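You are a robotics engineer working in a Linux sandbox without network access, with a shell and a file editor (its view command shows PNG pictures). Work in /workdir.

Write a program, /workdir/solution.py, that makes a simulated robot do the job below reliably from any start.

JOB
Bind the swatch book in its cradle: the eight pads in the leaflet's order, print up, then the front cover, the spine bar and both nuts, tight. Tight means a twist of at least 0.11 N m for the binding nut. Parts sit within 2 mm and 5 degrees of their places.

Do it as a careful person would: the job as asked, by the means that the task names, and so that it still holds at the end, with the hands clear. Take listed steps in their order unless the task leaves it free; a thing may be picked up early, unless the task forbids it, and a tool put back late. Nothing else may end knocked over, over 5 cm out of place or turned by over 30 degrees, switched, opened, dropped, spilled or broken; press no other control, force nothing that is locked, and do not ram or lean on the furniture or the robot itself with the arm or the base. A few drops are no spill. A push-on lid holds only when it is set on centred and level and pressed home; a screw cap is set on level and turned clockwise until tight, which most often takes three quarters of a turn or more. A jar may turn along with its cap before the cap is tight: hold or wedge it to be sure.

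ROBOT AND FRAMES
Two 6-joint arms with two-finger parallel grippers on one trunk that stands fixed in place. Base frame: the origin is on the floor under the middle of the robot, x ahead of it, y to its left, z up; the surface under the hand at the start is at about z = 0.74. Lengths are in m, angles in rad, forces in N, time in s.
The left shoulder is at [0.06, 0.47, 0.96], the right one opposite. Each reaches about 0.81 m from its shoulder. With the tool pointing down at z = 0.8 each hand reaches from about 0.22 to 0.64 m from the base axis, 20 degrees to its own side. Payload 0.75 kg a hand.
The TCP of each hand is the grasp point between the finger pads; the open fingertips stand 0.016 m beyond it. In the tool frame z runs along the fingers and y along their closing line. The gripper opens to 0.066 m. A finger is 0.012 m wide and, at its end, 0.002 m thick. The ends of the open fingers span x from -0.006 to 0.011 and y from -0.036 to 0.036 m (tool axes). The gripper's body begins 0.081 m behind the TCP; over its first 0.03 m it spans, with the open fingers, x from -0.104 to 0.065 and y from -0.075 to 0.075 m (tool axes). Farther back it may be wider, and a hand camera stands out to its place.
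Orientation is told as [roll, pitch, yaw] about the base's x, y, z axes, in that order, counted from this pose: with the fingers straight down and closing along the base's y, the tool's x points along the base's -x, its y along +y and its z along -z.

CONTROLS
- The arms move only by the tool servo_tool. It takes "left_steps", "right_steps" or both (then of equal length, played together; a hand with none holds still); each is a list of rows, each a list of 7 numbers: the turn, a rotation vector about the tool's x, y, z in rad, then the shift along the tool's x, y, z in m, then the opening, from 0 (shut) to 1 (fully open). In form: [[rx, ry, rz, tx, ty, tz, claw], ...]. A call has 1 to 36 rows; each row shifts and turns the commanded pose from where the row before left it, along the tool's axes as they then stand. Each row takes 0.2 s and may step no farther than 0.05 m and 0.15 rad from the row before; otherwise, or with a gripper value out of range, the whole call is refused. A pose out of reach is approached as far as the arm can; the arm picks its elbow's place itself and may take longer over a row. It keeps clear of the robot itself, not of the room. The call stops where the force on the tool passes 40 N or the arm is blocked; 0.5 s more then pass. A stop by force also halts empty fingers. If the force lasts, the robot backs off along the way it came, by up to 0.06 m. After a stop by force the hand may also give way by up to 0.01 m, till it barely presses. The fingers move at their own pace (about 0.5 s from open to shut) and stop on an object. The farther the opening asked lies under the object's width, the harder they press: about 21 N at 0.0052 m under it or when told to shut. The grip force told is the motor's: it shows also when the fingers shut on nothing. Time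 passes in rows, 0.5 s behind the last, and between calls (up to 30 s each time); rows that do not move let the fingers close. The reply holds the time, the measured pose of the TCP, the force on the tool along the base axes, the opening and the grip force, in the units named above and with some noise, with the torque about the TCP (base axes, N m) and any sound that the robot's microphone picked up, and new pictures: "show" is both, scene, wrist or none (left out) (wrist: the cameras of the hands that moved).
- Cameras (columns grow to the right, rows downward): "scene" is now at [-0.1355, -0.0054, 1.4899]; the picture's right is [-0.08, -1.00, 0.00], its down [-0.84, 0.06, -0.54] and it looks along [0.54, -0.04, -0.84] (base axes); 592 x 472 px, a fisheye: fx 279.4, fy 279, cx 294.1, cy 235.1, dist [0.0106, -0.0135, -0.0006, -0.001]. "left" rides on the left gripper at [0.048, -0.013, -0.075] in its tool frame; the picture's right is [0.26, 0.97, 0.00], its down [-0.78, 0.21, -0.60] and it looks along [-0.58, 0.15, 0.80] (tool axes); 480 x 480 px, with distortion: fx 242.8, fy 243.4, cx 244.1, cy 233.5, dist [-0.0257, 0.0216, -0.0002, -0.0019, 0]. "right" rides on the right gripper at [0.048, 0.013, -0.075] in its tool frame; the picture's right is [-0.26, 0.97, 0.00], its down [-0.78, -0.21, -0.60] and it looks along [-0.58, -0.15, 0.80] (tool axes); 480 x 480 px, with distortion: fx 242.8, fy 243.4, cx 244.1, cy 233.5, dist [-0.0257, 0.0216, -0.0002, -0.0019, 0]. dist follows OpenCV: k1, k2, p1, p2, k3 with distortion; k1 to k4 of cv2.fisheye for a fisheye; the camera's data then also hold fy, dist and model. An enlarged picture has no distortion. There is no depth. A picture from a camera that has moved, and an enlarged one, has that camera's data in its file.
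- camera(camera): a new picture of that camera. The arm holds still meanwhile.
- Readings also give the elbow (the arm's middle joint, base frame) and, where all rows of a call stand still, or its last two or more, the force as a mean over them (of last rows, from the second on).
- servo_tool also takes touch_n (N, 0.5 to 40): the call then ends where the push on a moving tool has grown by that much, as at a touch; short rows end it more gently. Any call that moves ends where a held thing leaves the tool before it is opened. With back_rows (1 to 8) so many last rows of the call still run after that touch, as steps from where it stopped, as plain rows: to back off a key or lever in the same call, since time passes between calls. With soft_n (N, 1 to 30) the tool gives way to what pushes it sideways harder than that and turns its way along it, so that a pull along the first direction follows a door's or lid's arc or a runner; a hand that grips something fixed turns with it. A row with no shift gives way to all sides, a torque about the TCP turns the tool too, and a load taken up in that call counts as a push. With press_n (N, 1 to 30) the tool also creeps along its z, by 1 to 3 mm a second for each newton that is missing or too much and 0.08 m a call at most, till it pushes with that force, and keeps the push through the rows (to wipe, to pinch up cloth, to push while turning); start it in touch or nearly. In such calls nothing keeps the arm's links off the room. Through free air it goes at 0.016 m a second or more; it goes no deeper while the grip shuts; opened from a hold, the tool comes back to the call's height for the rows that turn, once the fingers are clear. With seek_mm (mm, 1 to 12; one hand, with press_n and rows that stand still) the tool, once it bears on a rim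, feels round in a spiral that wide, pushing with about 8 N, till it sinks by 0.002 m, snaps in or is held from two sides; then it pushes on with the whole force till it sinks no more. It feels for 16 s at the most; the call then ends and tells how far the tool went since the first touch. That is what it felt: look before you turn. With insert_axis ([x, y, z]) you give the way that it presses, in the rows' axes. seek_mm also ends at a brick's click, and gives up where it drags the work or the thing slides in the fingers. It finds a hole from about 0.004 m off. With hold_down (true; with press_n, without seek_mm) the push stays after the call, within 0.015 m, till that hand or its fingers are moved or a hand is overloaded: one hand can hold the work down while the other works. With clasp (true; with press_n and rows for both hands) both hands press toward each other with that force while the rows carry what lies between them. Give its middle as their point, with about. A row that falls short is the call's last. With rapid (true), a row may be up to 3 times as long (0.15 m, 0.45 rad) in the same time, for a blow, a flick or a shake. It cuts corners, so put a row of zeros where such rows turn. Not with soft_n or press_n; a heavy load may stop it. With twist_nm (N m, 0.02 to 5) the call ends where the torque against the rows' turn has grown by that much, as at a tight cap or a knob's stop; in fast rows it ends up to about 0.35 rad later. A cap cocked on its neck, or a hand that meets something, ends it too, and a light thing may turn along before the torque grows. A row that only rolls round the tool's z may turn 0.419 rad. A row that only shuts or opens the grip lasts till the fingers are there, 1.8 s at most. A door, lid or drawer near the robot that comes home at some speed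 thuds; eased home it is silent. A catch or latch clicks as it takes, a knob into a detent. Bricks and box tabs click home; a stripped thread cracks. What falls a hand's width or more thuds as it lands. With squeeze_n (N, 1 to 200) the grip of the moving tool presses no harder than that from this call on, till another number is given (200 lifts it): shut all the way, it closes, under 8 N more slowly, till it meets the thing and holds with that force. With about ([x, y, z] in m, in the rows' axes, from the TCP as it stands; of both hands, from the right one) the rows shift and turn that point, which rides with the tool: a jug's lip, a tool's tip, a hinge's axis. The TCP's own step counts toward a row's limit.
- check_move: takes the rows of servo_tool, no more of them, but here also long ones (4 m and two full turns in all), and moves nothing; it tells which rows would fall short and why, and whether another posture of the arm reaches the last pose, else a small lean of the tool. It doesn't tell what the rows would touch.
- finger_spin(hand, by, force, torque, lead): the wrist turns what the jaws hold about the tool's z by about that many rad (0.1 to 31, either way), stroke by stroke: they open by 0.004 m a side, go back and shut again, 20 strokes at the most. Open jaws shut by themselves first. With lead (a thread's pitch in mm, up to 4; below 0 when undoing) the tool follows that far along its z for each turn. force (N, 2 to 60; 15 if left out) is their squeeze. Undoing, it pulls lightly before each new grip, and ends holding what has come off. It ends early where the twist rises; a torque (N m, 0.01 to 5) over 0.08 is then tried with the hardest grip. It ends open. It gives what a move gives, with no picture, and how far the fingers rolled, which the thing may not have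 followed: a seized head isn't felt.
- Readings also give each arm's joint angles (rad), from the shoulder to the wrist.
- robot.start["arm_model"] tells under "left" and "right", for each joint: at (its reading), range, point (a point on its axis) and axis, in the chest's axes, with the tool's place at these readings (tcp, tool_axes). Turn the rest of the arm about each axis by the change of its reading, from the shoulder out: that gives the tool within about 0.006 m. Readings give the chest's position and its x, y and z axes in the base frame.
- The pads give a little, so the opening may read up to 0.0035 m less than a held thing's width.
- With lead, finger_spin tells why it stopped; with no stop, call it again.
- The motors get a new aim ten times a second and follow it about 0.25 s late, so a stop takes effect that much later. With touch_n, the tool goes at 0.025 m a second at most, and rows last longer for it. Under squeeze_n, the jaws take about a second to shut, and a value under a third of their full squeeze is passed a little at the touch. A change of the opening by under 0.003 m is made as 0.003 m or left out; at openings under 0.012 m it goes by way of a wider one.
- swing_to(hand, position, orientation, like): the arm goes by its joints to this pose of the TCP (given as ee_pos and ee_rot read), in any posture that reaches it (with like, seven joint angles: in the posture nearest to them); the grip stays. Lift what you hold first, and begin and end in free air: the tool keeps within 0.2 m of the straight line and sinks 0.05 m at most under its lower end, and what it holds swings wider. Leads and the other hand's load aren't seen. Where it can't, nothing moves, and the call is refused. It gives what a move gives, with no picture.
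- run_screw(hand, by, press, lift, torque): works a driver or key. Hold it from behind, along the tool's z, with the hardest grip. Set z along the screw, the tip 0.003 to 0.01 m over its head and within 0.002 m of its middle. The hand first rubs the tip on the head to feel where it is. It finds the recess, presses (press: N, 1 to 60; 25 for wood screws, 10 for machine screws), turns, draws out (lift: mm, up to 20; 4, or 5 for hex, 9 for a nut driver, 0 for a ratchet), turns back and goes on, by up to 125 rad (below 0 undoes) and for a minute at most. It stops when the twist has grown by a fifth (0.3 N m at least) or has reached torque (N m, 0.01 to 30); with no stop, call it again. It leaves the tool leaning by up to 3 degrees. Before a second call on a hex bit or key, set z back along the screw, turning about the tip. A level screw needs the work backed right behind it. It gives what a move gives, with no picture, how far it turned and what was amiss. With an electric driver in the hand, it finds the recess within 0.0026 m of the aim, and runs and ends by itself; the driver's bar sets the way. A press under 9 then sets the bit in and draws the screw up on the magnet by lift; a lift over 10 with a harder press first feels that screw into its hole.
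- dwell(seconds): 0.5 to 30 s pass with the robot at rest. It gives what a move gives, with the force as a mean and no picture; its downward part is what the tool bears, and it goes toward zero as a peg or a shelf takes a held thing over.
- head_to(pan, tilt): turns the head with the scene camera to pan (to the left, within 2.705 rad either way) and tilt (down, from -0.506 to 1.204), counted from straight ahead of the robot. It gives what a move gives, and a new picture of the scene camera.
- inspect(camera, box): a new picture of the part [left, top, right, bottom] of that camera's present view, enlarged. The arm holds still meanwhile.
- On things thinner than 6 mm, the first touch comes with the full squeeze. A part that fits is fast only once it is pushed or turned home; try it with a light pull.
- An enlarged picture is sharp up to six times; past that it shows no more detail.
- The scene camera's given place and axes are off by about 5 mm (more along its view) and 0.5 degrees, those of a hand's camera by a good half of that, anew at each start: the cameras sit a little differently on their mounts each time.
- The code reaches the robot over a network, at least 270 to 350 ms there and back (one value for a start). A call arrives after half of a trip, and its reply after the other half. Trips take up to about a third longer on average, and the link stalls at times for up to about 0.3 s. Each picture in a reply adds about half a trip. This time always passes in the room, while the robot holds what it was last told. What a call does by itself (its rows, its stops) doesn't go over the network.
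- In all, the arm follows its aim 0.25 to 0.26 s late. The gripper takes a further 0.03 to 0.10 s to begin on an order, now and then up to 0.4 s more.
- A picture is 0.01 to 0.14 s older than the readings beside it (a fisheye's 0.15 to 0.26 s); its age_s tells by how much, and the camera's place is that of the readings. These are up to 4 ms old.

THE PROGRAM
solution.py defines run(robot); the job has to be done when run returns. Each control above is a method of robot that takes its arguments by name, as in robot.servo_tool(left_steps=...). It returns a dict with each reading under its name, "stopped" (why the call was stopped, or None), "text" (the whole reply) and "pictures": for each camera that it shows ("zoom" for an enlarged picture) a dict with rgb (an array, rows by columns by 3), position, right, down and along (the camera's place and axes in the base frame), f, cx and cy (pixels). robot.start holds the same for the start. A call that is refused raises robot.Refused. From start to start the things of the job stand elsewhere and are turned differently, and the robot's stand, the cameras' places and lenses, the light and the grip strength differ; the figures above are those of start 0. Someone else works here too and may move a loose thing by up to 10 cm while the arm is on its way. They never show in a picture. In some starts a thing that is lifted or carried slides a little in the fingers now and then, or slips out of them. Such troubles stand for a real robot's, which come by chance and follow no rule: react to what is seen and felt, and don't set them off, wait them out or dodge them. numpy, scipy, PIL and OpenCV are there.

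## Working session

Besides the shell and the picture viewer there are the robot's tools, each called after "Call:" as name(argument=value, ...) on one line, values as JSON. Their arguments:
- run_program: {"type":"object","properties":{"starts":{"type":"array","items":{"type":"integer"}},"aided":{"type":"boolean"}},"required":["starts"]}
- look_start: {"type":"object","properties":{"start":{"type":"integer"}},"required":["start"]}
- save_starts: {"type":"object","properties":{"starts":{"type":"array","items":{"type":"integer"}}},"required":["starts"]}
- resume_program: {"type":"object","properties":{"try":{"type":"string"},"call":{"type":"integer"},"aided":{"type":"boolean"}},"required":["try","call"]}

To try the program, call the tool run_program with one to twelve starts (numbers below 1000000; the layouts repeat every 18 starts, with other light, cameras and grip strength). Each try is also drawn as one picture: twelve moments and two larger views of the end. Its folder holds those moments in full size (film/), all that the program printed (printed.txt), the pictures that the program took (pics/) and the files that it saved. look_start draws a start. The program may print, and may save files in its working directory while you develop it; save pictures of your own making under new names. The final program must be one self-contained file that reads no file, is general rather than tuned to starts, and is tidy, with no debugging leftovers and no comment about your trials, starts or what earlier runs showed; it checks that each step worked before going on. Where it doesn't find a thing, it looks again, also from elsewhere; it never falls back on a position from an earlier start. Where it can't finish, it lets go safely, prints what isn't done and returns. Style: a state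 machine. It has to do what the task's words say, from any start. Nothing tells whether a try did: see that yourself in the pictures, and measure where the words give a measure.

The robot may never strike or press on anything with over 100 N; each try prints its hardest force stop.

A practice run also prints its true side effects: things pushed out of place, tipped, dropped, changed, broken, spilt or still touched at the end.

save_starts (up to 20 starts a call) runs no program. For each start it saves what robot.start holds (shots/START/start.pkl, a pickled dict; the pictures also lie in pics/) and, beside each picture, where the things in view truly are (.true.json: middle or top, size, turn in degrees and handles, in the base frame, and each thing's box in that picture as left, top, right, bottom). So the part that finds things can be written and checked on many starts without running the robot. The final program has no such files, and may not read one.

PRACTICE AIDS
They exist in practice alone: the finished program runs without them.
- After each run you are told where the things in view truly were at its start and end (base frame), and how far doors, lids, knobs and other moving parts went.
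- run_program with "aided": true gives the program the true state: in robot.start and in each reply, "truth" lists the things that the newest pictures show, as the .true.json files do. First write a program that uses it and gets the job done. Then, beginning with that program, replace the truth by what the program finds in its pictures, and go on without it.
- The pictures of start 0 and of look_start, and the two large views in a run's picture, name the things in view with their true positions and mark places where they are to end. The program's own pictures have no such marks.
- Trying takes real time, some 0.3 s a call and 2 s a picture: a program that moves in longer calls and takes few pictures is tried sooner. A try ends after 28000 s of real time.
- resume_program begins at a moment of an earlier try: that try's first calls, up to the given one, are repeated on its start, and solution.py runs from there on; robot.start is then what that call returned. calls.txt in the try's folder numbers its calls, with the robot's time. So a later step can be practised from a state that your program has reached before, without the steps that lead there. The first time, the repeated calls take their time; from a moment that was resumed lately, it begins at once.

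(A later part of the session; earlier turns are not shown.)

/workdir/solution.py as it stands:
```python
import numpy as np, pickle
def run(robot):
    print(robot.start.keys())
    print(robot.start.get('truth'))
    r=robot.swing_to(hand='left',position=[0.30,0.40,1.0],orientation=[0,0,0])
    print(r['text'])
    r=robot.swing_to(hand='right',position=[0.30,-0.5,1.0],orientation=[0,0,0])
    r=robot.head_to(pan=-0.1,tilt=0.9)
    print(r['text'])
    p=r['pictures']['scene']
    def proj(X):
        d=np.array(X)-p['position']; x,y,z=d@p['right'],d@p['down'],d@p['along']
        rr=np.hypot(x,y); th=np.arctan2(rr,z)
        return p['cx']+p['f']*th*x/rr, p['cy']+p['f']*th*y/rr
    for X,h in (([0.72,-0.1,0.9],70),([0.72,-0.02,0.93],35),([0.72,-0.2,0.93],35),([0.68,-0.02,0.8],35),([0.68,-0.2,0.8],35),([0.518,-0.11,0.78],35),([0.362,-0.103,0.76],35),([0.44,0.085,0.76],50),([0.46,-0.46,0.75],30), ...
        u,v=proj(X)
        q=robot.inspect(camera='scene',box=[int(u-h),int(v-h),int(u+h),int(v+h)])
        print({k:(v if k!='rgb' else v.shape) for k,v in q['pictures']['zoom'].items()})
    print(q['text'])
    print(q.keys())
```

Call:
run_program(starts=[0], aided=true)

```text
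start 0: the program ran to its end; ended at 11 s after 13 calls; force stops 0; side effects: none; picture: runs/003_start0/film.png
truly, at the start (base frame, m): purple swatch pad middle [0.484, -0.3, 0.76], turned -98.0 degrees; blue swatch pad middle [0.4, 0.081, 0.76], turned -84.0 degrees; green swatch pad middle [0.566, 0.1, 0.76], turned -84.0 degrees; yellow swatch pad middle [0.317, -0.278, 0.76], turned -98.0 degrees; orange swatch pad middle [0.316, 0.071, 0.76], turned -84.0 degrees; red swatch pad middle [0.567, -0.312, 0.76], turned -98.0 degrees; pink swatch pad middle [0.483, 0.09, 0.76], turned -84.0 degrees; white swatch pad middle [0.401, -0.289, 0.76], turned -98.0 degrees; front cover middle [0.322, -0.103, 0.759], turned -90.0 degrees; spine bar middle [0.407, -0.103, 0.759], turned -90.0 degrees; binding nut middle [0.48, -0.482, 0.746], turned -128.0 degrees; binding nut middle [0.44, -0.435, 0.746], turned -95.0 degrees; pad rest middle [0.441, 0.085, 0.749], turned -84.0 degrees; cover rest middle [0.362, -0.103, 0.749], turned -90.0 degrees; back cover middle [0.518, -0.11, 0.791], turned -90.0 degrees; pad rest middle [0.442, -0.295, 0.749], turned -98.0 degrees
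truly, at the end (base frame, m): purple swatch pad middle [0.484, -0.3, 0.76], turned -98.0 degrees; blue swatch pad middle [0.4, 0.081, 0.76], turned -84.0 degrees; green swatch pad middle [0.566, 0.1, 0.76], turned -84.0 degrees; yellow swatch pad middle [0.317, -0.278, 0.76], turned -98.0 degrees; orange swatch pad middle [0.316, 0.071, 0.76], turned -84.0 degrees; red swatch pad middle [0.567, -0.312, 0.76], turned -98.0 degrees; pink swatch pad middle [0.483, 0.09, 0.76], turned -84.0 degrees; white swatch pad middle [0.401, -0.289, 0.76], turned -98.0 degrees; front cover middle [0.322, -0.103, 0.759], turned -90.0 degrees; spine bar middle [0.407, -0.103, 0.759], turned -90.0 degrees; binding nut middle [0.48, -0.482, 0.746], turned -128.0 degrees; binding nut middle [0.44, -0.435, 0.746], turned -95.0 degrees; yellow t-shirt middle [0.508, 0.558, 0.753], its own corners (two of the hem, then the upper outer ends) [[0.302, 0.692, 0.742], [0.441, 0.393, 0.744], [0.535, 0.433, 0.741], [0.646, 0.778, 0.742]], the middle of its top edge [0.636, 0.487, 0.742], 58% lying open; pad rest middle [0.442, -0.295, 0.749], turned -98.0 degrees; pad rest middle [0.441, 0.085, 0.749], turned -84.0 degrees
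(592, 592, 3)}
{'position': array([-0.1297, -0.0076,  1.4972]), 'right': array([-0.0983, -0.9952,  0.    ]), 'down': array([-0.78  ,  0.0771, -0.621 ]), 'along': array([ 0.618 , -0.0611, -0.7838]), 'f': 2080.7, 'cx': 458.8, 'cy': 985.2, 'age_s': 0.241, 'rgb': (592, 592, 3)}
{'position': array([-0.1297, -0.0076,  1.4972]), 'right': array([-0.0983, -0.9952,  0.    ]), 'down': array([-0.78  ,  0.0771, -0.621 ]), 'along': array([ 0.618 , -0.0611, -0.7838]), 'f': 2043.5, 'cx': 64.7, 'cy': 1000.3, 'age_s': 0.229, 'rgb': (592, 592, 3)}
{'position': array([-0.1297, -0.0076,  1.4972]), 'right': array([-0.0983, -0.9952,  0.    ]), 'down': array([-0.78  ,  0.0771, -0.621 ]), 'along': array([ 0.618 , -0.0611, -0.7838]), 'f': 2208.4, 'cx': 446.4, 'cy': 732.6, 'age_s': 0.25, 'rgb': (592, 592, 3)}
{'position': array([-0.1297, -0.0076,  1.4972]), 'right': array([-0.0983, -0.9952,  0.    ]), 'down': array([-0.78  ,  0.0771, -0.621 ]), 'along': array([ 0.618 , -0.0611, -0.7838]), 'f': 2204.6, 'cx': 54.8, 'cy': 758.7, 'age_s': 0.224, 'rgb': (592, 592, 3)}
{'position': array([-0.1297, -0.0076,  1.4972]), 'right': array([-0.0983, -0.9952,  0.    ]), 'down': array([-0.78  ,  0.0771, -0.621 ]), 'along': array([ 0.618 , -0.0611, -0.7838]), 'f': 2208.4, 'cx': 207.0, 'cy': 458.9, 'age_s': 0.245, 'rgb': (592, 592, 3)}
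{'position': array([-0.1297, -0.0076,  1.4972]), 'right': array([-0.0983, -0.9952,  0.    ]), 'down': array([-0.78  ,  0.0771, -0.621 ]), 'along': array([ 0.618 , -0.0611, -0.7838]), 'f': 2208.4, 'cx': 182.6, 'cy': 126.0, 'age_s': 0.243, 'rgb': (592, 592, 3)}
{'position': array([-0.1297, -0.0076,  1.4972]), 'right': array([-0.0983, -0.9952,  0.    ]), 'down': array([-0.78  ,  0.0771, -0.621 ]), 'along': array([ 0.618 , -0.0611, -0.7838]), 'f': 1571.5, 'cx': 563.7, 'cy': 260.0, 'age_s': 0.241, 'rgb': (592, 592, 3)}
{'position': array([-0.1297, -0.0076,  1.4972]), 'right': array([-0.0983, -0.9952,  0.    ]), 'down': array([-0.78  ,  0.0771, -0.621 ]), 'along': array([ 0.618 , -0.0611, -0.7838]), 'f': 2208.4, 'cx': -598.4, 'cy': 375.3, 'age_s': 0.229, 'rgb': (592, 592, 3)}
{'position': array([-0.1297, -0.0076,  1.4972]), 'right': array([-0.0983, -0.9952,  0.    ]), 'down': array([-0.78  ,  0.0771, -0.621 ]), 'along': array([ 0.618 , -0.0611, -0.7838]), 'f': 745.7, 'cx': 254.6, 'cy': 293.0, 'age_s': 0.227, 'rgb': (592, 592, 3)}
2.67 times; it has an f, cx and cy of its own
dict_keys(['stopped', 'text', '2.67 times; it has an f, cx and cy of its own', 'truth', 'pictures'])
```

```bash
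cd /workdir; ls runs/003_start0 runs/003_start0/*/; cat runs/003_start0/calls.txt; head -c 6000 runs/003_start0/printed.txt | cut -c1-400
```

```text
runs/003_start0:
calls.txt
film
film.png
pics
printed.txt
solution.py

runs/003_start0/film/:
00_0s.png
01_0s.png
02_6s.png
03_6s.png
04_6s.png
05_6s.png
06_11s.png
07_11s.png
08_11s.png
09_11s.png
10_11s.png
11_11s.png

runs/003_start0/pics/:
000_left.json
000_left.png
000_right.json
000_right.png
000_scene.json
000_scene.png
003_scene.json
003_scene.png
004_zoom.json
004_zoom.png
005_zoom.json
005_zoom.png
006_zoom.json
006_zoom.png
007_zoom.json
007_zoom.png
008_zoom.json
008_zoom.png
009_zoom.json
009_zoom.png
010_zoom.json
010_zoom.png
011_zoom.json
011_zoom.png
012_zoom.json
012_zoom.png
013_zoom.json
013_zoom.png
1 2.3 s swing_to
2 4.1 s swing_to
3 5.5 s head_to
4 6.1 s inspect
5 6.6 s inspect
6 7.1 s inspect
7 7.6 s inspect
8 8.2 s inspect
9 8.7 s inspect
10 9.2 s inspect
11 9.8 s inspect
12 10.3 s inspect
13 10.8 s inspect
dict_keys(['stopped', 'text', 'time', 'left_ee_pos', 'left_ee_rot', 'left_contact_force', 'left_moment', 'left_width', 'left_finger_force', 'left_joint angles', 'left_elbow', 'right_ee_pos', 'right_ee_rot', 'right_contact_force', 'right_moment', 'right_width', 'right_finger_force', 'right_joint angles', 'right_elbow', 'chest position', 'chest axes', 'head pan, tilt', 'truth', 'pictures', 'arm_mode
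[{'name': 'purple swatch pad', 'centre': [0.484, -0.3, 0.76], 'size': [0.15, 0.052, 0.005], 'yaw': -98.0, 'tilt': 0, 'foot_top_z': [0.758, 0.763]}, {'name': 'blue swatch pad', 'centre': [0.4, 0.081, 0.76], 'size': [0.15, 0.052, 0.005], 'yaw': -84.0, 'tilt': 0, 'foot_top_z': [0.758, 0.763]}, {'name': 'green swatch pad', 'centre': [0.566, 0.1, 0.76], 'size': [0.15, 0.052, 0.005], 'yaw': -84.0, 'tilt
time: 2.3
left_ee_pos: [0.2999, 0.3994, 0.996]
left_ee_rot: [0.006, 0.016, -0.002]
left_contact_force: [6.1, -2.1, 1.6]
left_moment: [0.12, 0.12, -0.02]
left_width: 0.0659
left_finger_force: 0.0
left_joint angles: [0.286, -0.323, 0.0, 2.121, -0.002, 1.361, 0.284]
left_elbow: [0.0231, 0.481, 1.2629]
right_ee_pos: [0.3129, -0.3187, 1.0341]
right_ee_rot: [-0.004, 0.014, 0.002]
right_contact_force: [-0.4, -0.8, -0.5]
right_moment: [-0.04, -0.11, -0.02]
right_width: 0.0659
right_finger_force: 0.0
right_joint angles: [0.536, -0.199, 0.0, 1.874, 0.003, 1.478, 0.534]
right_elbow: [0.059, -0.47, 1.2658]
chest position: [-0.0001, -0.0, 0.9599]
chest axes: [[1.0, 0.0001, 0.0], [-0.0001, 1.0, 0.0], [0.0, 0.0, 1.0]]
head pan, tilt: [-0.077, 0.998]
time: 5.5
left_ee_pos: [0.2989, 0.4002, 0.9957]
left_ee_rot: [0.006, 0.017, -0.002]
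left_contact_force: [4.4, -1.3, 0.8]
left_moment: [0.06, 0.13, -0.02]
left_width: 0.0659
left_finger_force: 0.1
left_joint angles: [0.284, -0.325, 0.0, 2.124, 0.0, 1.361, 0.283]
left_elbow: [0.022, 0.481, 1.2629]
right_ee_pos: [0.3, -0.4988, 0.9964]
right_ee_rot: [0.007, 0.021, 0.002]
right_contact_force: [4.4, -1.4, 1.2]
right_moment: [0.04, 0.21, -0.04]
right_width: 0.0659
right_finger_force: 0.1
right_joint angles: [-0.124, -0.349, 0.0, 2.142, 0.003, 1.372, -0.127]
right_elbow: [0.014, -0.4641, 1.2621]
chest position: [-0.0001, -0.0, 0.9599]
chest axes: [[1.0, 0.0, 0.0], [0.0, 1.0, 0.0], [0.0, 0.0, 1.0]]
head pan, tilt: [-0.098, 0.901]
{'position': array([-0.1297, -0.0076,  1.4972]), 'right': array([-0.0983, -0.9952,  0.    ]), 'down': array([-0.78  ,  0.0771, -0.621 ]), 'along': array([ 0.618 , -0.0611, -0.7838]), 'f': 1025.1, 'cx': 287.6, 'cy': 636.2, 'age_s': 0.243, 'rgb': (592, 592, 3)}
{'position': array([-0.1297, -0.0076,  1.4972]), 'right': array([-0.0983, -0.9952,  0.    ]), 'down': array([-0.78  ,  0.0771, -0.621 ]), 'along': array([ 0.618 , -0.0611, -0.7838]), 'f': 2080.7, 'cx': 458.8, 'cy': 985.2, 'age_s': 0.241, 'rgb': (592, 592, 3)}
{'position': array([-0.1297, -0.0076,  1.4972]), 'right': array([-0.0983, -0.9952,  0.    ]), 'down': array([-0.78  ,  0.0771, -0.621 ]), 'along': array([ 0.618 , -0.0611, -0.7838]), 'f': 2043.5, 'cx': 64.7, 'cy': 1000.3, 'age_s': 0.229, 'rgb': (592, 592, 3)}
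{'position': array([-0.1297, -0.0076,  1.4972]), 'right': array([-0.0983, -0.9952,  0.    ]), 'down': array([-0.78  ,  0.0771, -0.621 ]), 'along': array([ 0.618 , -0.0611, -0.7838]), 'f': 2208.4, 'cx': 446.4, 'cy': 732.6, 'age_s': 0.25, 'rgb': (592, 592, 3)}
{'position': array([-0.1297, -0.0076,  1.4972]), 'right': array([-0.0983, -0.9952,  0.    ]), 'down': array([-0.78  ,  0.0771, -0.621 ]), 'along': array([ 0.618 , -0.0611, -0.7838]), 'f': 2204.6, 'cx': 54.8, 'cy': 758.7, 'age_s': 0.224, 'rgb': (592, 592, 3)}
{'position': array([-0.1297, -0.0076,  1.4972]), 'right': array([-0.0983, -0.9952,  0.    ]), 'down': array([-0.78  ,  0.0771, -0.621 ]), 'along': array([ 0.618 , -0.0611, -0.7838]), 'f': 2208.4, 'cx': 207.0, 'cy': 458.9, 'age_s': 0.245, 'rgb': (592, 592, 3)}
{'position': array([-0.1297, -0.0076,  1.4972]), 'right': array([-0.0983, -0.9952,  0.    ]), 'down': array([-0.78  ,  0.0771, -0.621 ]), 'along': array([ 0.618 , -0.0611, -0.7838]), 'f': 2208.4, 'cx': 182.6, 'cy': 126.0, 'age_s': 0.243, 'rgb': (592, 592, 3
```

View /workdir/runs/003_start0/film.png

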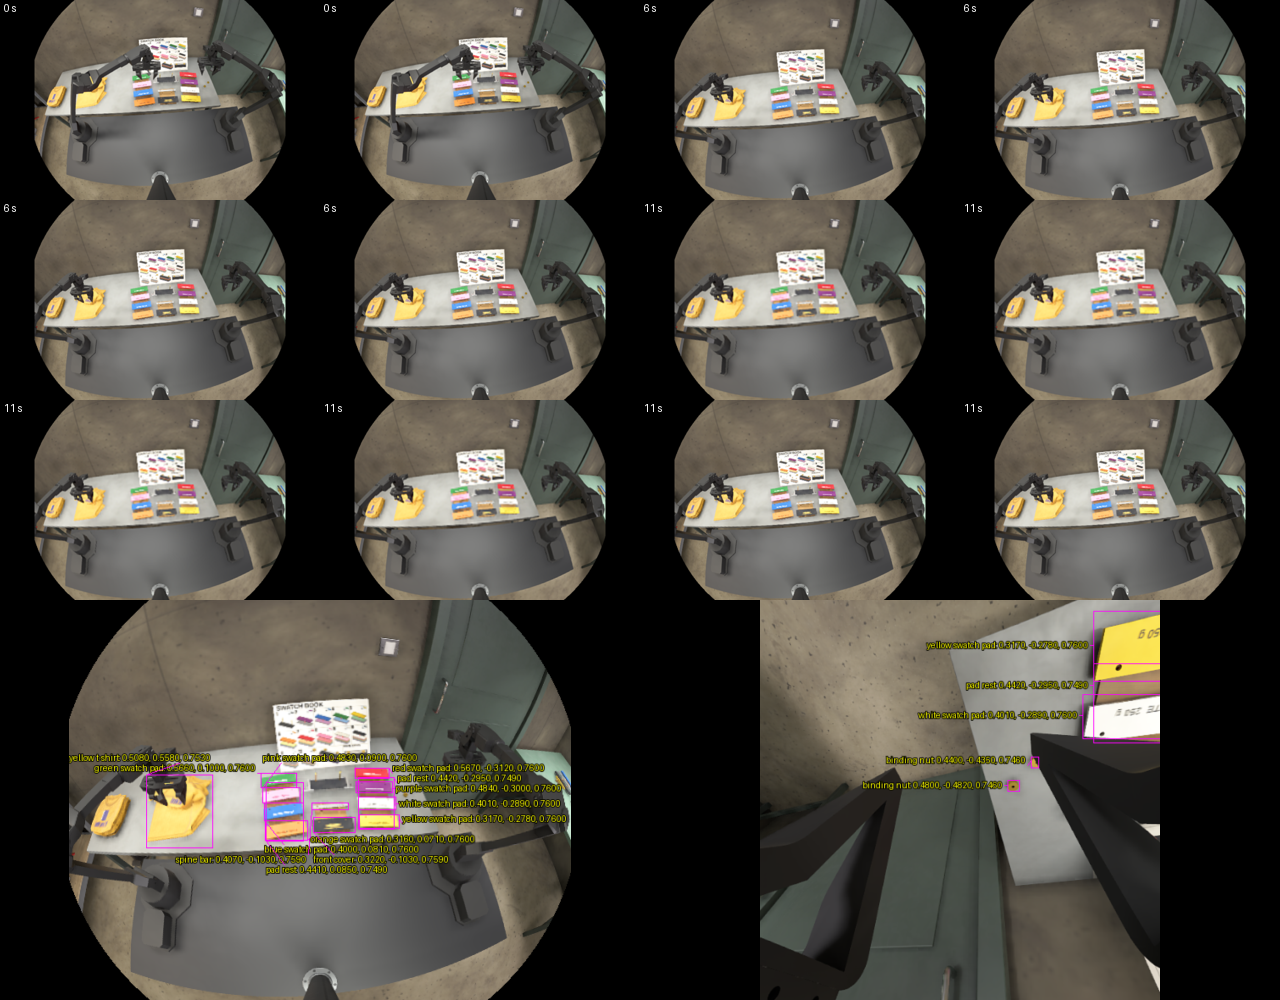

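```bash
cd /workdir; cat > mont.py <<'EOF'
import sys,cv2,numpy as np,os
def mont(files,out,cols=3,size=None,rot=False):
    ims=[]
    for f in files:
        im=cv2.imread(f) if isinstance(f,str) else f.copy()
        if rot: im=im[::-1,::-1].copy()
        if size: 
            s=size/max(im.shape[:2]); im=cv2.resize(im,None,fx=s,fy=s,interpolation=cv2.INTER_AREA if s<1 else cv2.INTER_CUBIC)
        if isinstance(f,str): cv2.putText(im,os.path.basename(f)[:-4],(3,14),0,0.5,(0,255,255),1)
        ims.append(im)
    H=max(i.shape[0] for i in ims); W=max(i.shape[1] for i in ims)
    rows=(len(ims)+cols-1)//cols
    M=np.zeros((rows*H,cols*W,3),np.uint8)
    for k,im in enumerate(ims):
        r,c=divmod(k,cols); M[r*H:r*H+im.shape[0],c*W:c*W+im.shape[1]]=im
    cv2.imwrite(out,M)
if __name__=='__main__':
    out,cols,size=sys.argv[1],int(sys.argv[2]),int(sys.argv[3])
    mont(sys.argv[4:],out,cols,size or None)
EOF
python3 mont.py tmp/a.png 3 0 runs/003_start0/pics/00[4-9]_zoom.png;  python3 mont.py tmp/b.png 2 0 runs/003_start0/pics/01*_zoom.png
```

```text
(no output)
```

View /workdir/tmp/a.png

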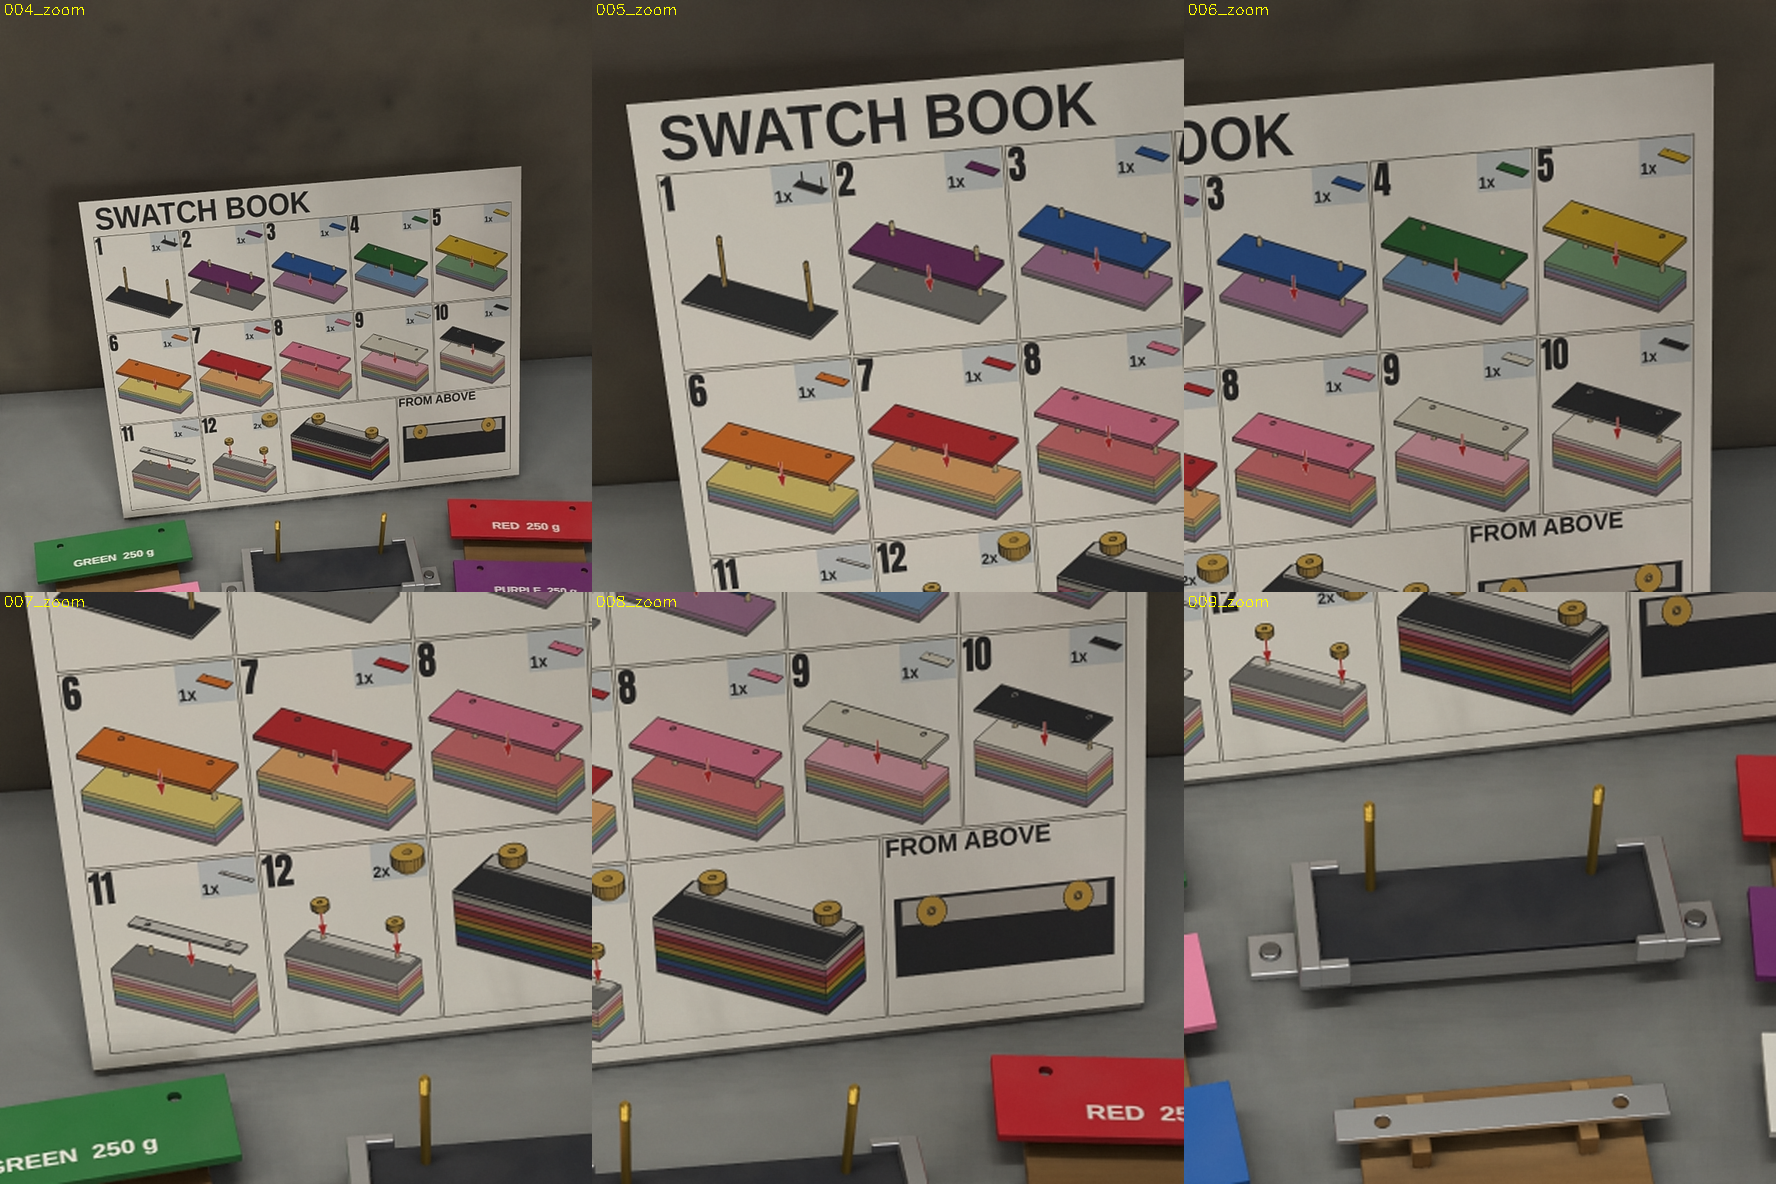

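View /workdir/tmp/b.png

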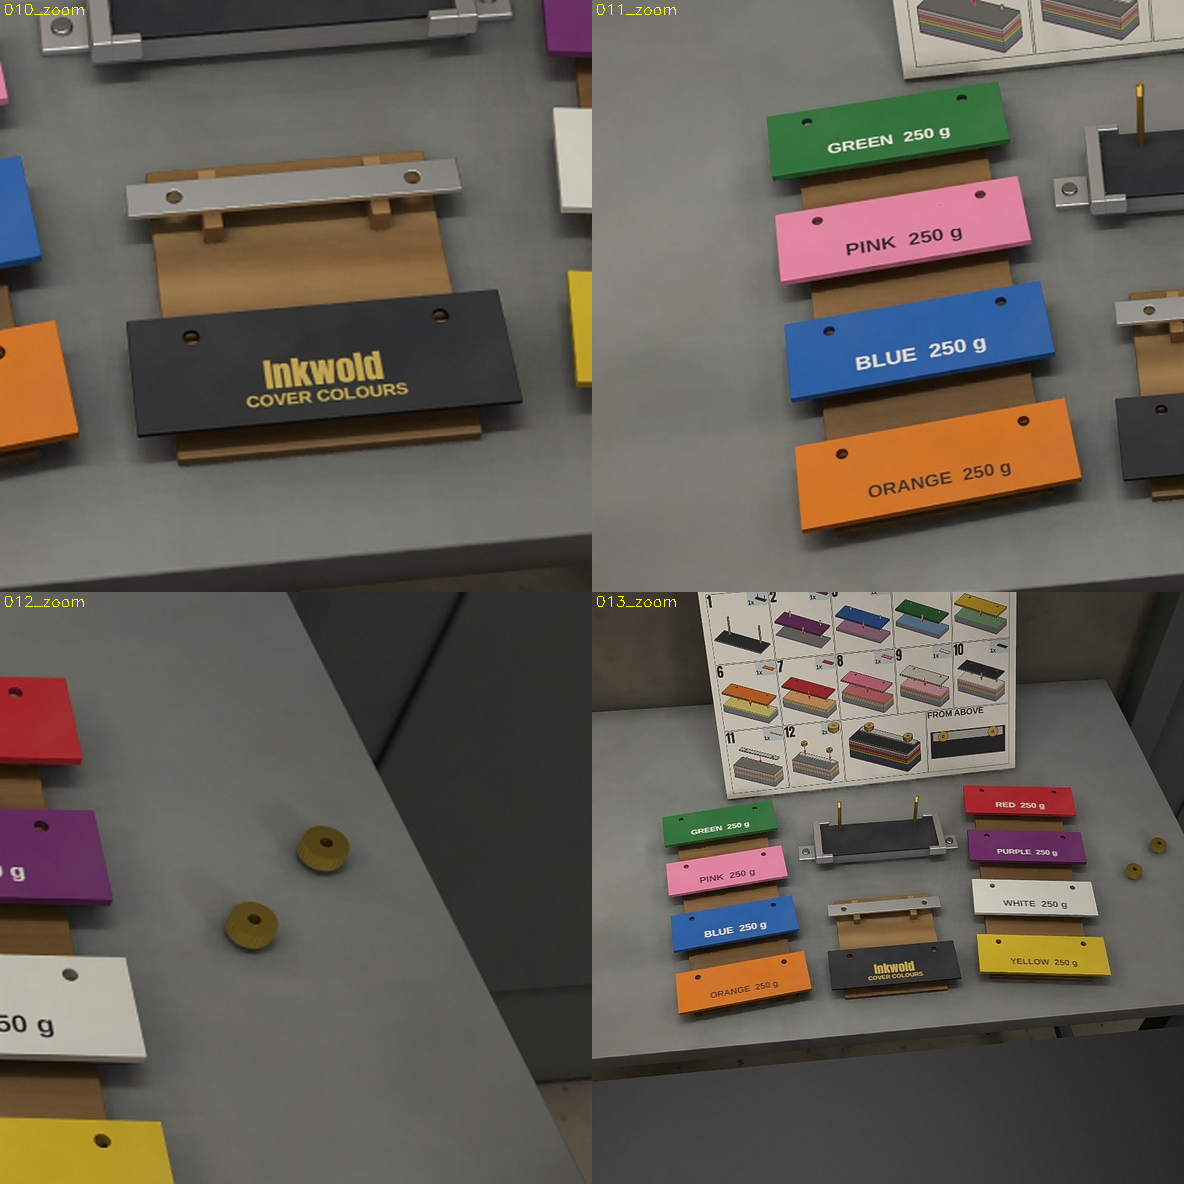

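```bash
cd /workdir; cat > lib0.py <<'EOF'
import numpy as np, cv2, pickle, time
from scipy.spatial.transform import Rotation as Rot
np.set_printoptions(precision=4,suppress=True,linewidth=200)
R0=np.diag([-1.,1.,-1.])
def rv(v): return Rot.from_rotvec(v).as_matrix()
def logR(R): return Rot.from_matrix(R).as_rotvec()
def rpy2R(r): return Rot.from_euler('xyz',r).as_matrix()@R0
def R2rpy(R): return Rot.from_matrix(R@R0).as_euler('xyz')
def T(R,p):
    M=np.eye(4); M[:3,:3]=R; M[:3,3]=p; return M
def inv(M): return T(M[:3,:3].T,-M[:3,:3].T@M[:3,3])
def pose(r,h): return T(rpy2R(r[h+'_ee_rot']),r[h+'_ee_pos'])
def lean(az,a,beta=0.):
    "fingers point along azimuth az, a from the vertical, camera on top"
    d=np.array([np.cos(az),np.sin(az),0]); u=np.array([0,0,1.])
    z=np.sin(a)*d-np.cos(a)*u; x=np.cos(a)*d+np.sin(a)*u
    return rv(d*beta)@np.column_stack([x,np.cross(z,x),z])
def rows_to(A,B,claw,step=0.03,rstep=0.12,n=None):
    dp=B[:3,3]-A[:3,3]; w=logR(A[:3,:3].T@B[:3,:3])
    if n is None: n=max(1,int(np.ceil(max(np.linalg.norm(dp)/step,np.linalg.norm(w)/rstep))))
    out=[]
    for i in range(n):
        Ri=A[:3,:3]@rv(w*i/n)
        out.append([*map(float,w/n),*map(float,Ri.T@dp/n),float(claw)])
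    return out
def camT(p): return T(np.column_stack([p['right'],p['down'],p['along']]),p['position'])
def proj(p,X):
    d=(np.array(X,float)-p['position']); x,y,z=d@p['right'],d@p['down'],d@p['along']
    if p.get('model')=='fisheye':
        rr=np.hypot(x,y); th=np.arctan2(rr,z)
        return p['cx']+p['f']*th*x/rr, p['cy']+p['f']*th*y/rr
    return p['cx']+p['f']*x/z, p['cy']+p['f']*y/z
def zoom(robot,cam,p,X,h):
    u,v=proj(p,X)
    return robot.inspect(camera=cam,box=[int(u-h),int(v-h),int(u+h),int(v+h)])['pictures']['zoom']
def show(r,h,tag=''):
    print(tag,'t',r['time'],'p',r[h+'_ee_pos'],'r',r[h+'_ee_rot'],'F',r[h+'_contact_force'],'M',r[h+'_moment'],'w',r[h+'_width'],r[h+'_finger_force'],'q',r[h+'_joint angles'],r['stopped'] or '')
EOF
cat > e1.py <<'EOF'
def run(robot):
    r=robot.swing_to(hand='left',position=[0.30,0.30,1.0],orientation=[0,0,0])
    R=lean(np.pi/2,np.radians(36))
    r=robot.swing_to(hand='right',position=[0.48,-0.2,0.88],orientation=R2rpy(R).tolist())
    show(r,'right','swing'); print(R2rpy(R))
    print(robot.check_move(right_steps=[[0,0,0,0,0,0.3,1]])['text'])
    for i in range(3):
        r=robot.servo_tool(right_steps=[[0,0,0,0,0,0,1]]); show(r,'right','zero')
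    A=T(R,[0.48,-0.2,0.88])
    for ax in range(3):
        for sgn in (1,-1):
            for i in range(6):
                B=A.copy(); B[ax,3]+=sgn*0.001
                r=robot.servo_tool(right_steps=rows_to(A,B,1)); A=B
                show(r,'right',f'ax{ax} {B[:3,3]}')
    r=robot.dwell(seconds=3); show(r,'right','dwell')
    r=robot.head_to(pan=-0.2,tilt=0.8)
    zoom(robot,'scene',r['pictures']['scene'],[0.48,-0.25,0.93],45)
    r=robot.camera(camera='right'); print(r['text'])
    robot.inspect(camera='right',box=[0,0,480,480])
    r=robot.swing_to(hand='left',position=[0.40,0.05,0.92],orientation=R2rpy(lean(np.pi/2-0.0,-0.6)@np.eye(3)).tolist())
    show(r,'left')
    r=robot.camera(camera='left')
    zoom(robot,'left',r['pictures']['left'],[0.48,-0.25,0.93],100)
EOF
cat lib0.py e1.py > solution.py
```

```text
(no output)
```

Call:
run_program(starts=[0])

```text
start 0: the program ran to its end; ended at 57 s after 50 calls; force stops 0; side effects: none; picture: runs/004_start0/film.png
truly, at the start (base frame, m): purple swatch pad middle [0.484, -0.3, 0.76], turned -98.0 degrees; blue swatch pad middle [0.4, 0.081, 0.76], turned -84.0 degrees; green swatch pad middle [0.566, 0.1, 0.76], turned -84.0 degrees; yellow swatch pad middle [0.317, -0.278, 0.76], turned -98.0 degrees; orange swatch pad middle [0.316, 0.071, 0.76], turned -84.0 degrees; red swatch pad middle [0.567, -0.312, 0.76], turned -98.0 degrees; pink swatch pad middle [0.483, 0.09, 0.76], turned -84.0 degrees; white swatch pad middle [0.401, -0.289, 0.76], turned -98.0 degrees; front cover middle [0.322, -0.103, 0.759], turned -90.0 degrees; spine bar middle [0.407, -0.103, 0.759], turned -90.0 degrees; binding nut middle [0.48, -0.482, 0.746], turned -128.0 degrees; binding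 nut middle [0.44, -0.435, 0.746], turned -95.0 degrees; pad rest middle [0.441, 0.085, 0.749], turned -84.0 degrees; cover rest middle [0.362, -0.103, 0.749], turned -90.0 degrees; back cover middle [0.518, -0.11, 0.791], turned -90.0 degrees; pad rest middle [0.442, -0.295, 0.749], turned -98.0 degrees
truly, at the end (base frame, m): purple swatch pad middle [0.484, -0.3, 0.76], turned -98.0 degrees; blue swatch pad middle [0.4, 0.081, 0.76], turned -84.0 degrees; green swatch pad middle [0.566, 0.1, 0.76], turned -84.0 degrees; yellow swatch pad middle [0.317, -0.278, 0.76], turned -98.0 degrees; orange swatch pad middle [0.316, 0.071, 0.76], turned -84.0 degrees; red swatch pad middle [0.567, -0.312, 0.76], turned -98.0 degrees; pink swatch pad middle [0.483, 0.09, 0.76], turned -84.0 degrees; white swatch pad middle [0.401, -0.289, 0.76], turned -98.0 degrees; front cover middle [0.322, -0.103, 0.759], turned -90.0 degrees; spine bar middle [0.407, -0.103, 0.759], turned -90.0 degrees; binding nut middle [0.48, -0.482, 0.746], turned -128.0 degrees; binding nut middle [0.44, -0.435, 0.746], turned -95.0 degrees; back cover middle [0.518, -0.11, 0.791], turned -90.0 degrees; pad rest middle [0.442, -0.295, 0.749], turned -98.0 degrees; pad rest middle [0.441, 0.085, 0.749], turned -84.0 degrees; cover rest middle [0.362, -0.103, 0.749], turned -90.0 degrees
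, 0.501, 0.0, 1.642, 0.752, 0.934, 1.485] 
ax2 [ 0.48  -0.2    0.882] t 35.4 p [0.4767, -0.2003, 0.8692] r [-0.03, 0.616, -1.585] F [1.9, 0.8, -1.3] M [0.0, -0.14, -0.12] w 0.0659 0.0 q [0.351, 0.501, 0.0, 1.642, 0.752, 0.937, 1.485] 
ax2 [ 0.48  -0.2    0.883] t 36.4 p [0.4765, -0.2006, 0.8692] r [-0.031, 0.616, -1.585] F [2.7, 1.7, -1.7] M [0.06, -0.16, -0.17] w 0.0659 0.0 q [0.351, 0.501, 0.0, 1.642, 0.75, 0.939, 1.485] 
ax2 [ 0.48  -0.2    0.884] t 37.5 p [0.4763, -0.2008, 0.8692] r [-0.033, 0.614, -1.586] F [2.9, 1.6, -2.6] M [0.06, -0.17, -0.15] w 0.0659 0.0 q [0.351, 0.499, 0.0, 1.644, 0.75, 0.939, 1.487] 
ax2 [ 0.48  -0.2    0.885] t 38.5 p [0.476, -0.201, 0.8693] r [-0.035, 0.614, -1.588] F [3.7, 1.1, -4.1] M [0.01, -0.17, -0.16] w 0.0659 0.1 q [0.351, 0.499, 0.0, 1.644, 0.749, 0.941, 1.489] 
ax2 [ 0.48  -0.2    0.886] t 39.6 p [0.4751, -0.2009, 0.8695] r [-0.038, 0.613, -1.588] F [1.0, 1.3, -4.0] M [0.03, -0.15, -0.14] w 0.0659 0.1 q [0.351, 0.499, 0.0, 1.642, 0.747, 0.944, 1.492] 
ax2 [ 0.48  -0.2    0.885] t 40.7 p [0.4752, -0.2009, 0.8698] r [-0.038, 0.613, -1.588] F [2.5, 0.7, -2.5] M [0.0, -0.01, 0.0] w 0.0659 0.1 q [0.351, 0.499, 0.0, 1.642, 0.747, 0.944, 1.492] 
ax2 [ 0.48  -0.2    0.884] t 41.7 p [0.4753, -0.2009, 0.87] r [-0.038, 0.613, -1.588] F [3.8, 0.8, -1.7] M [-0.01, 0.06, 0.09] w 0.0659 0.1 q [0.351, 0.497, 0.0, 1.642, 0.747, 0.944, 1.492] 
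ax2 [ 0.48  -0.2    0.883] t 42.8 p [0.4753, -0.2008, 0.8701] r [-0.036, 0.613, -1.585] F [4.6, 0.5, -1.4] M [-0.03, 0.16, 0.15] w 0.0659 0.0 q [0.351, 0.497, 0.0, 1.642, 0.747, 0.944, 1.491] 
ax2 [ 0.48  -0.2    0.882] t 43.9 p [0.4755, -0.2007, 0.8703] r [-0.033, 0.614, -1.584] F [4.5, 1.0, -0.4] M [-0.06, 0.14, 0.17] w 0.0659 0.1 q [0.351, 0.497, 0.0, 1.642, 0.747, 0.944, 1.489] 
ax2 [ 0.48  -0.2    0.881] t 44.9 p [0.4757, -0.2007, 0.8703] r [-0.031, 0.614, -1.583] F [2.9, 1.6, -0.3] M [-0.04, 0.13, 0.14] w 0.0659 0.0 q [0.351, 0.497, 0.0, 1.644, 0.749, 0.942, 1.487] 
ax2 [ 0.48 -0.2   0.88] t 46.0 p [0.4761, -0.2008, 0.8702] r [-0.03, 0.616, -1.581] F [2.6, 1.5, -0.3] M [-0.04, 0.19, 0.21] w 0.0659 0.1 q [0.351, 0.497, 0.0, 1.644, 0.75, 0.941, 1.485] 
dwell t 49.9 p [0.4763, -0.2009, 0.8702] r [-0.03, 0.616, -1.583] F [2.6, 1.0, -0.5] M [-0.04, 0.13, 0.14] w 0.0659 0.0 q [0.351, 0.497, 0.0, 1.644, 0.75, 0.941, 1.485] 
taken
 t 55.5 p [0.3971, 0.0554, 0.9114] r [-0.023, -0.578, -1.557] F [-4.9, 4.5, 1.3] M [0.14, 0.11, -0.11] w 0.0659 0.0 q [0.731, 0.452, 0.0, 1.548, 0.595, 0.836, -1.171]
```

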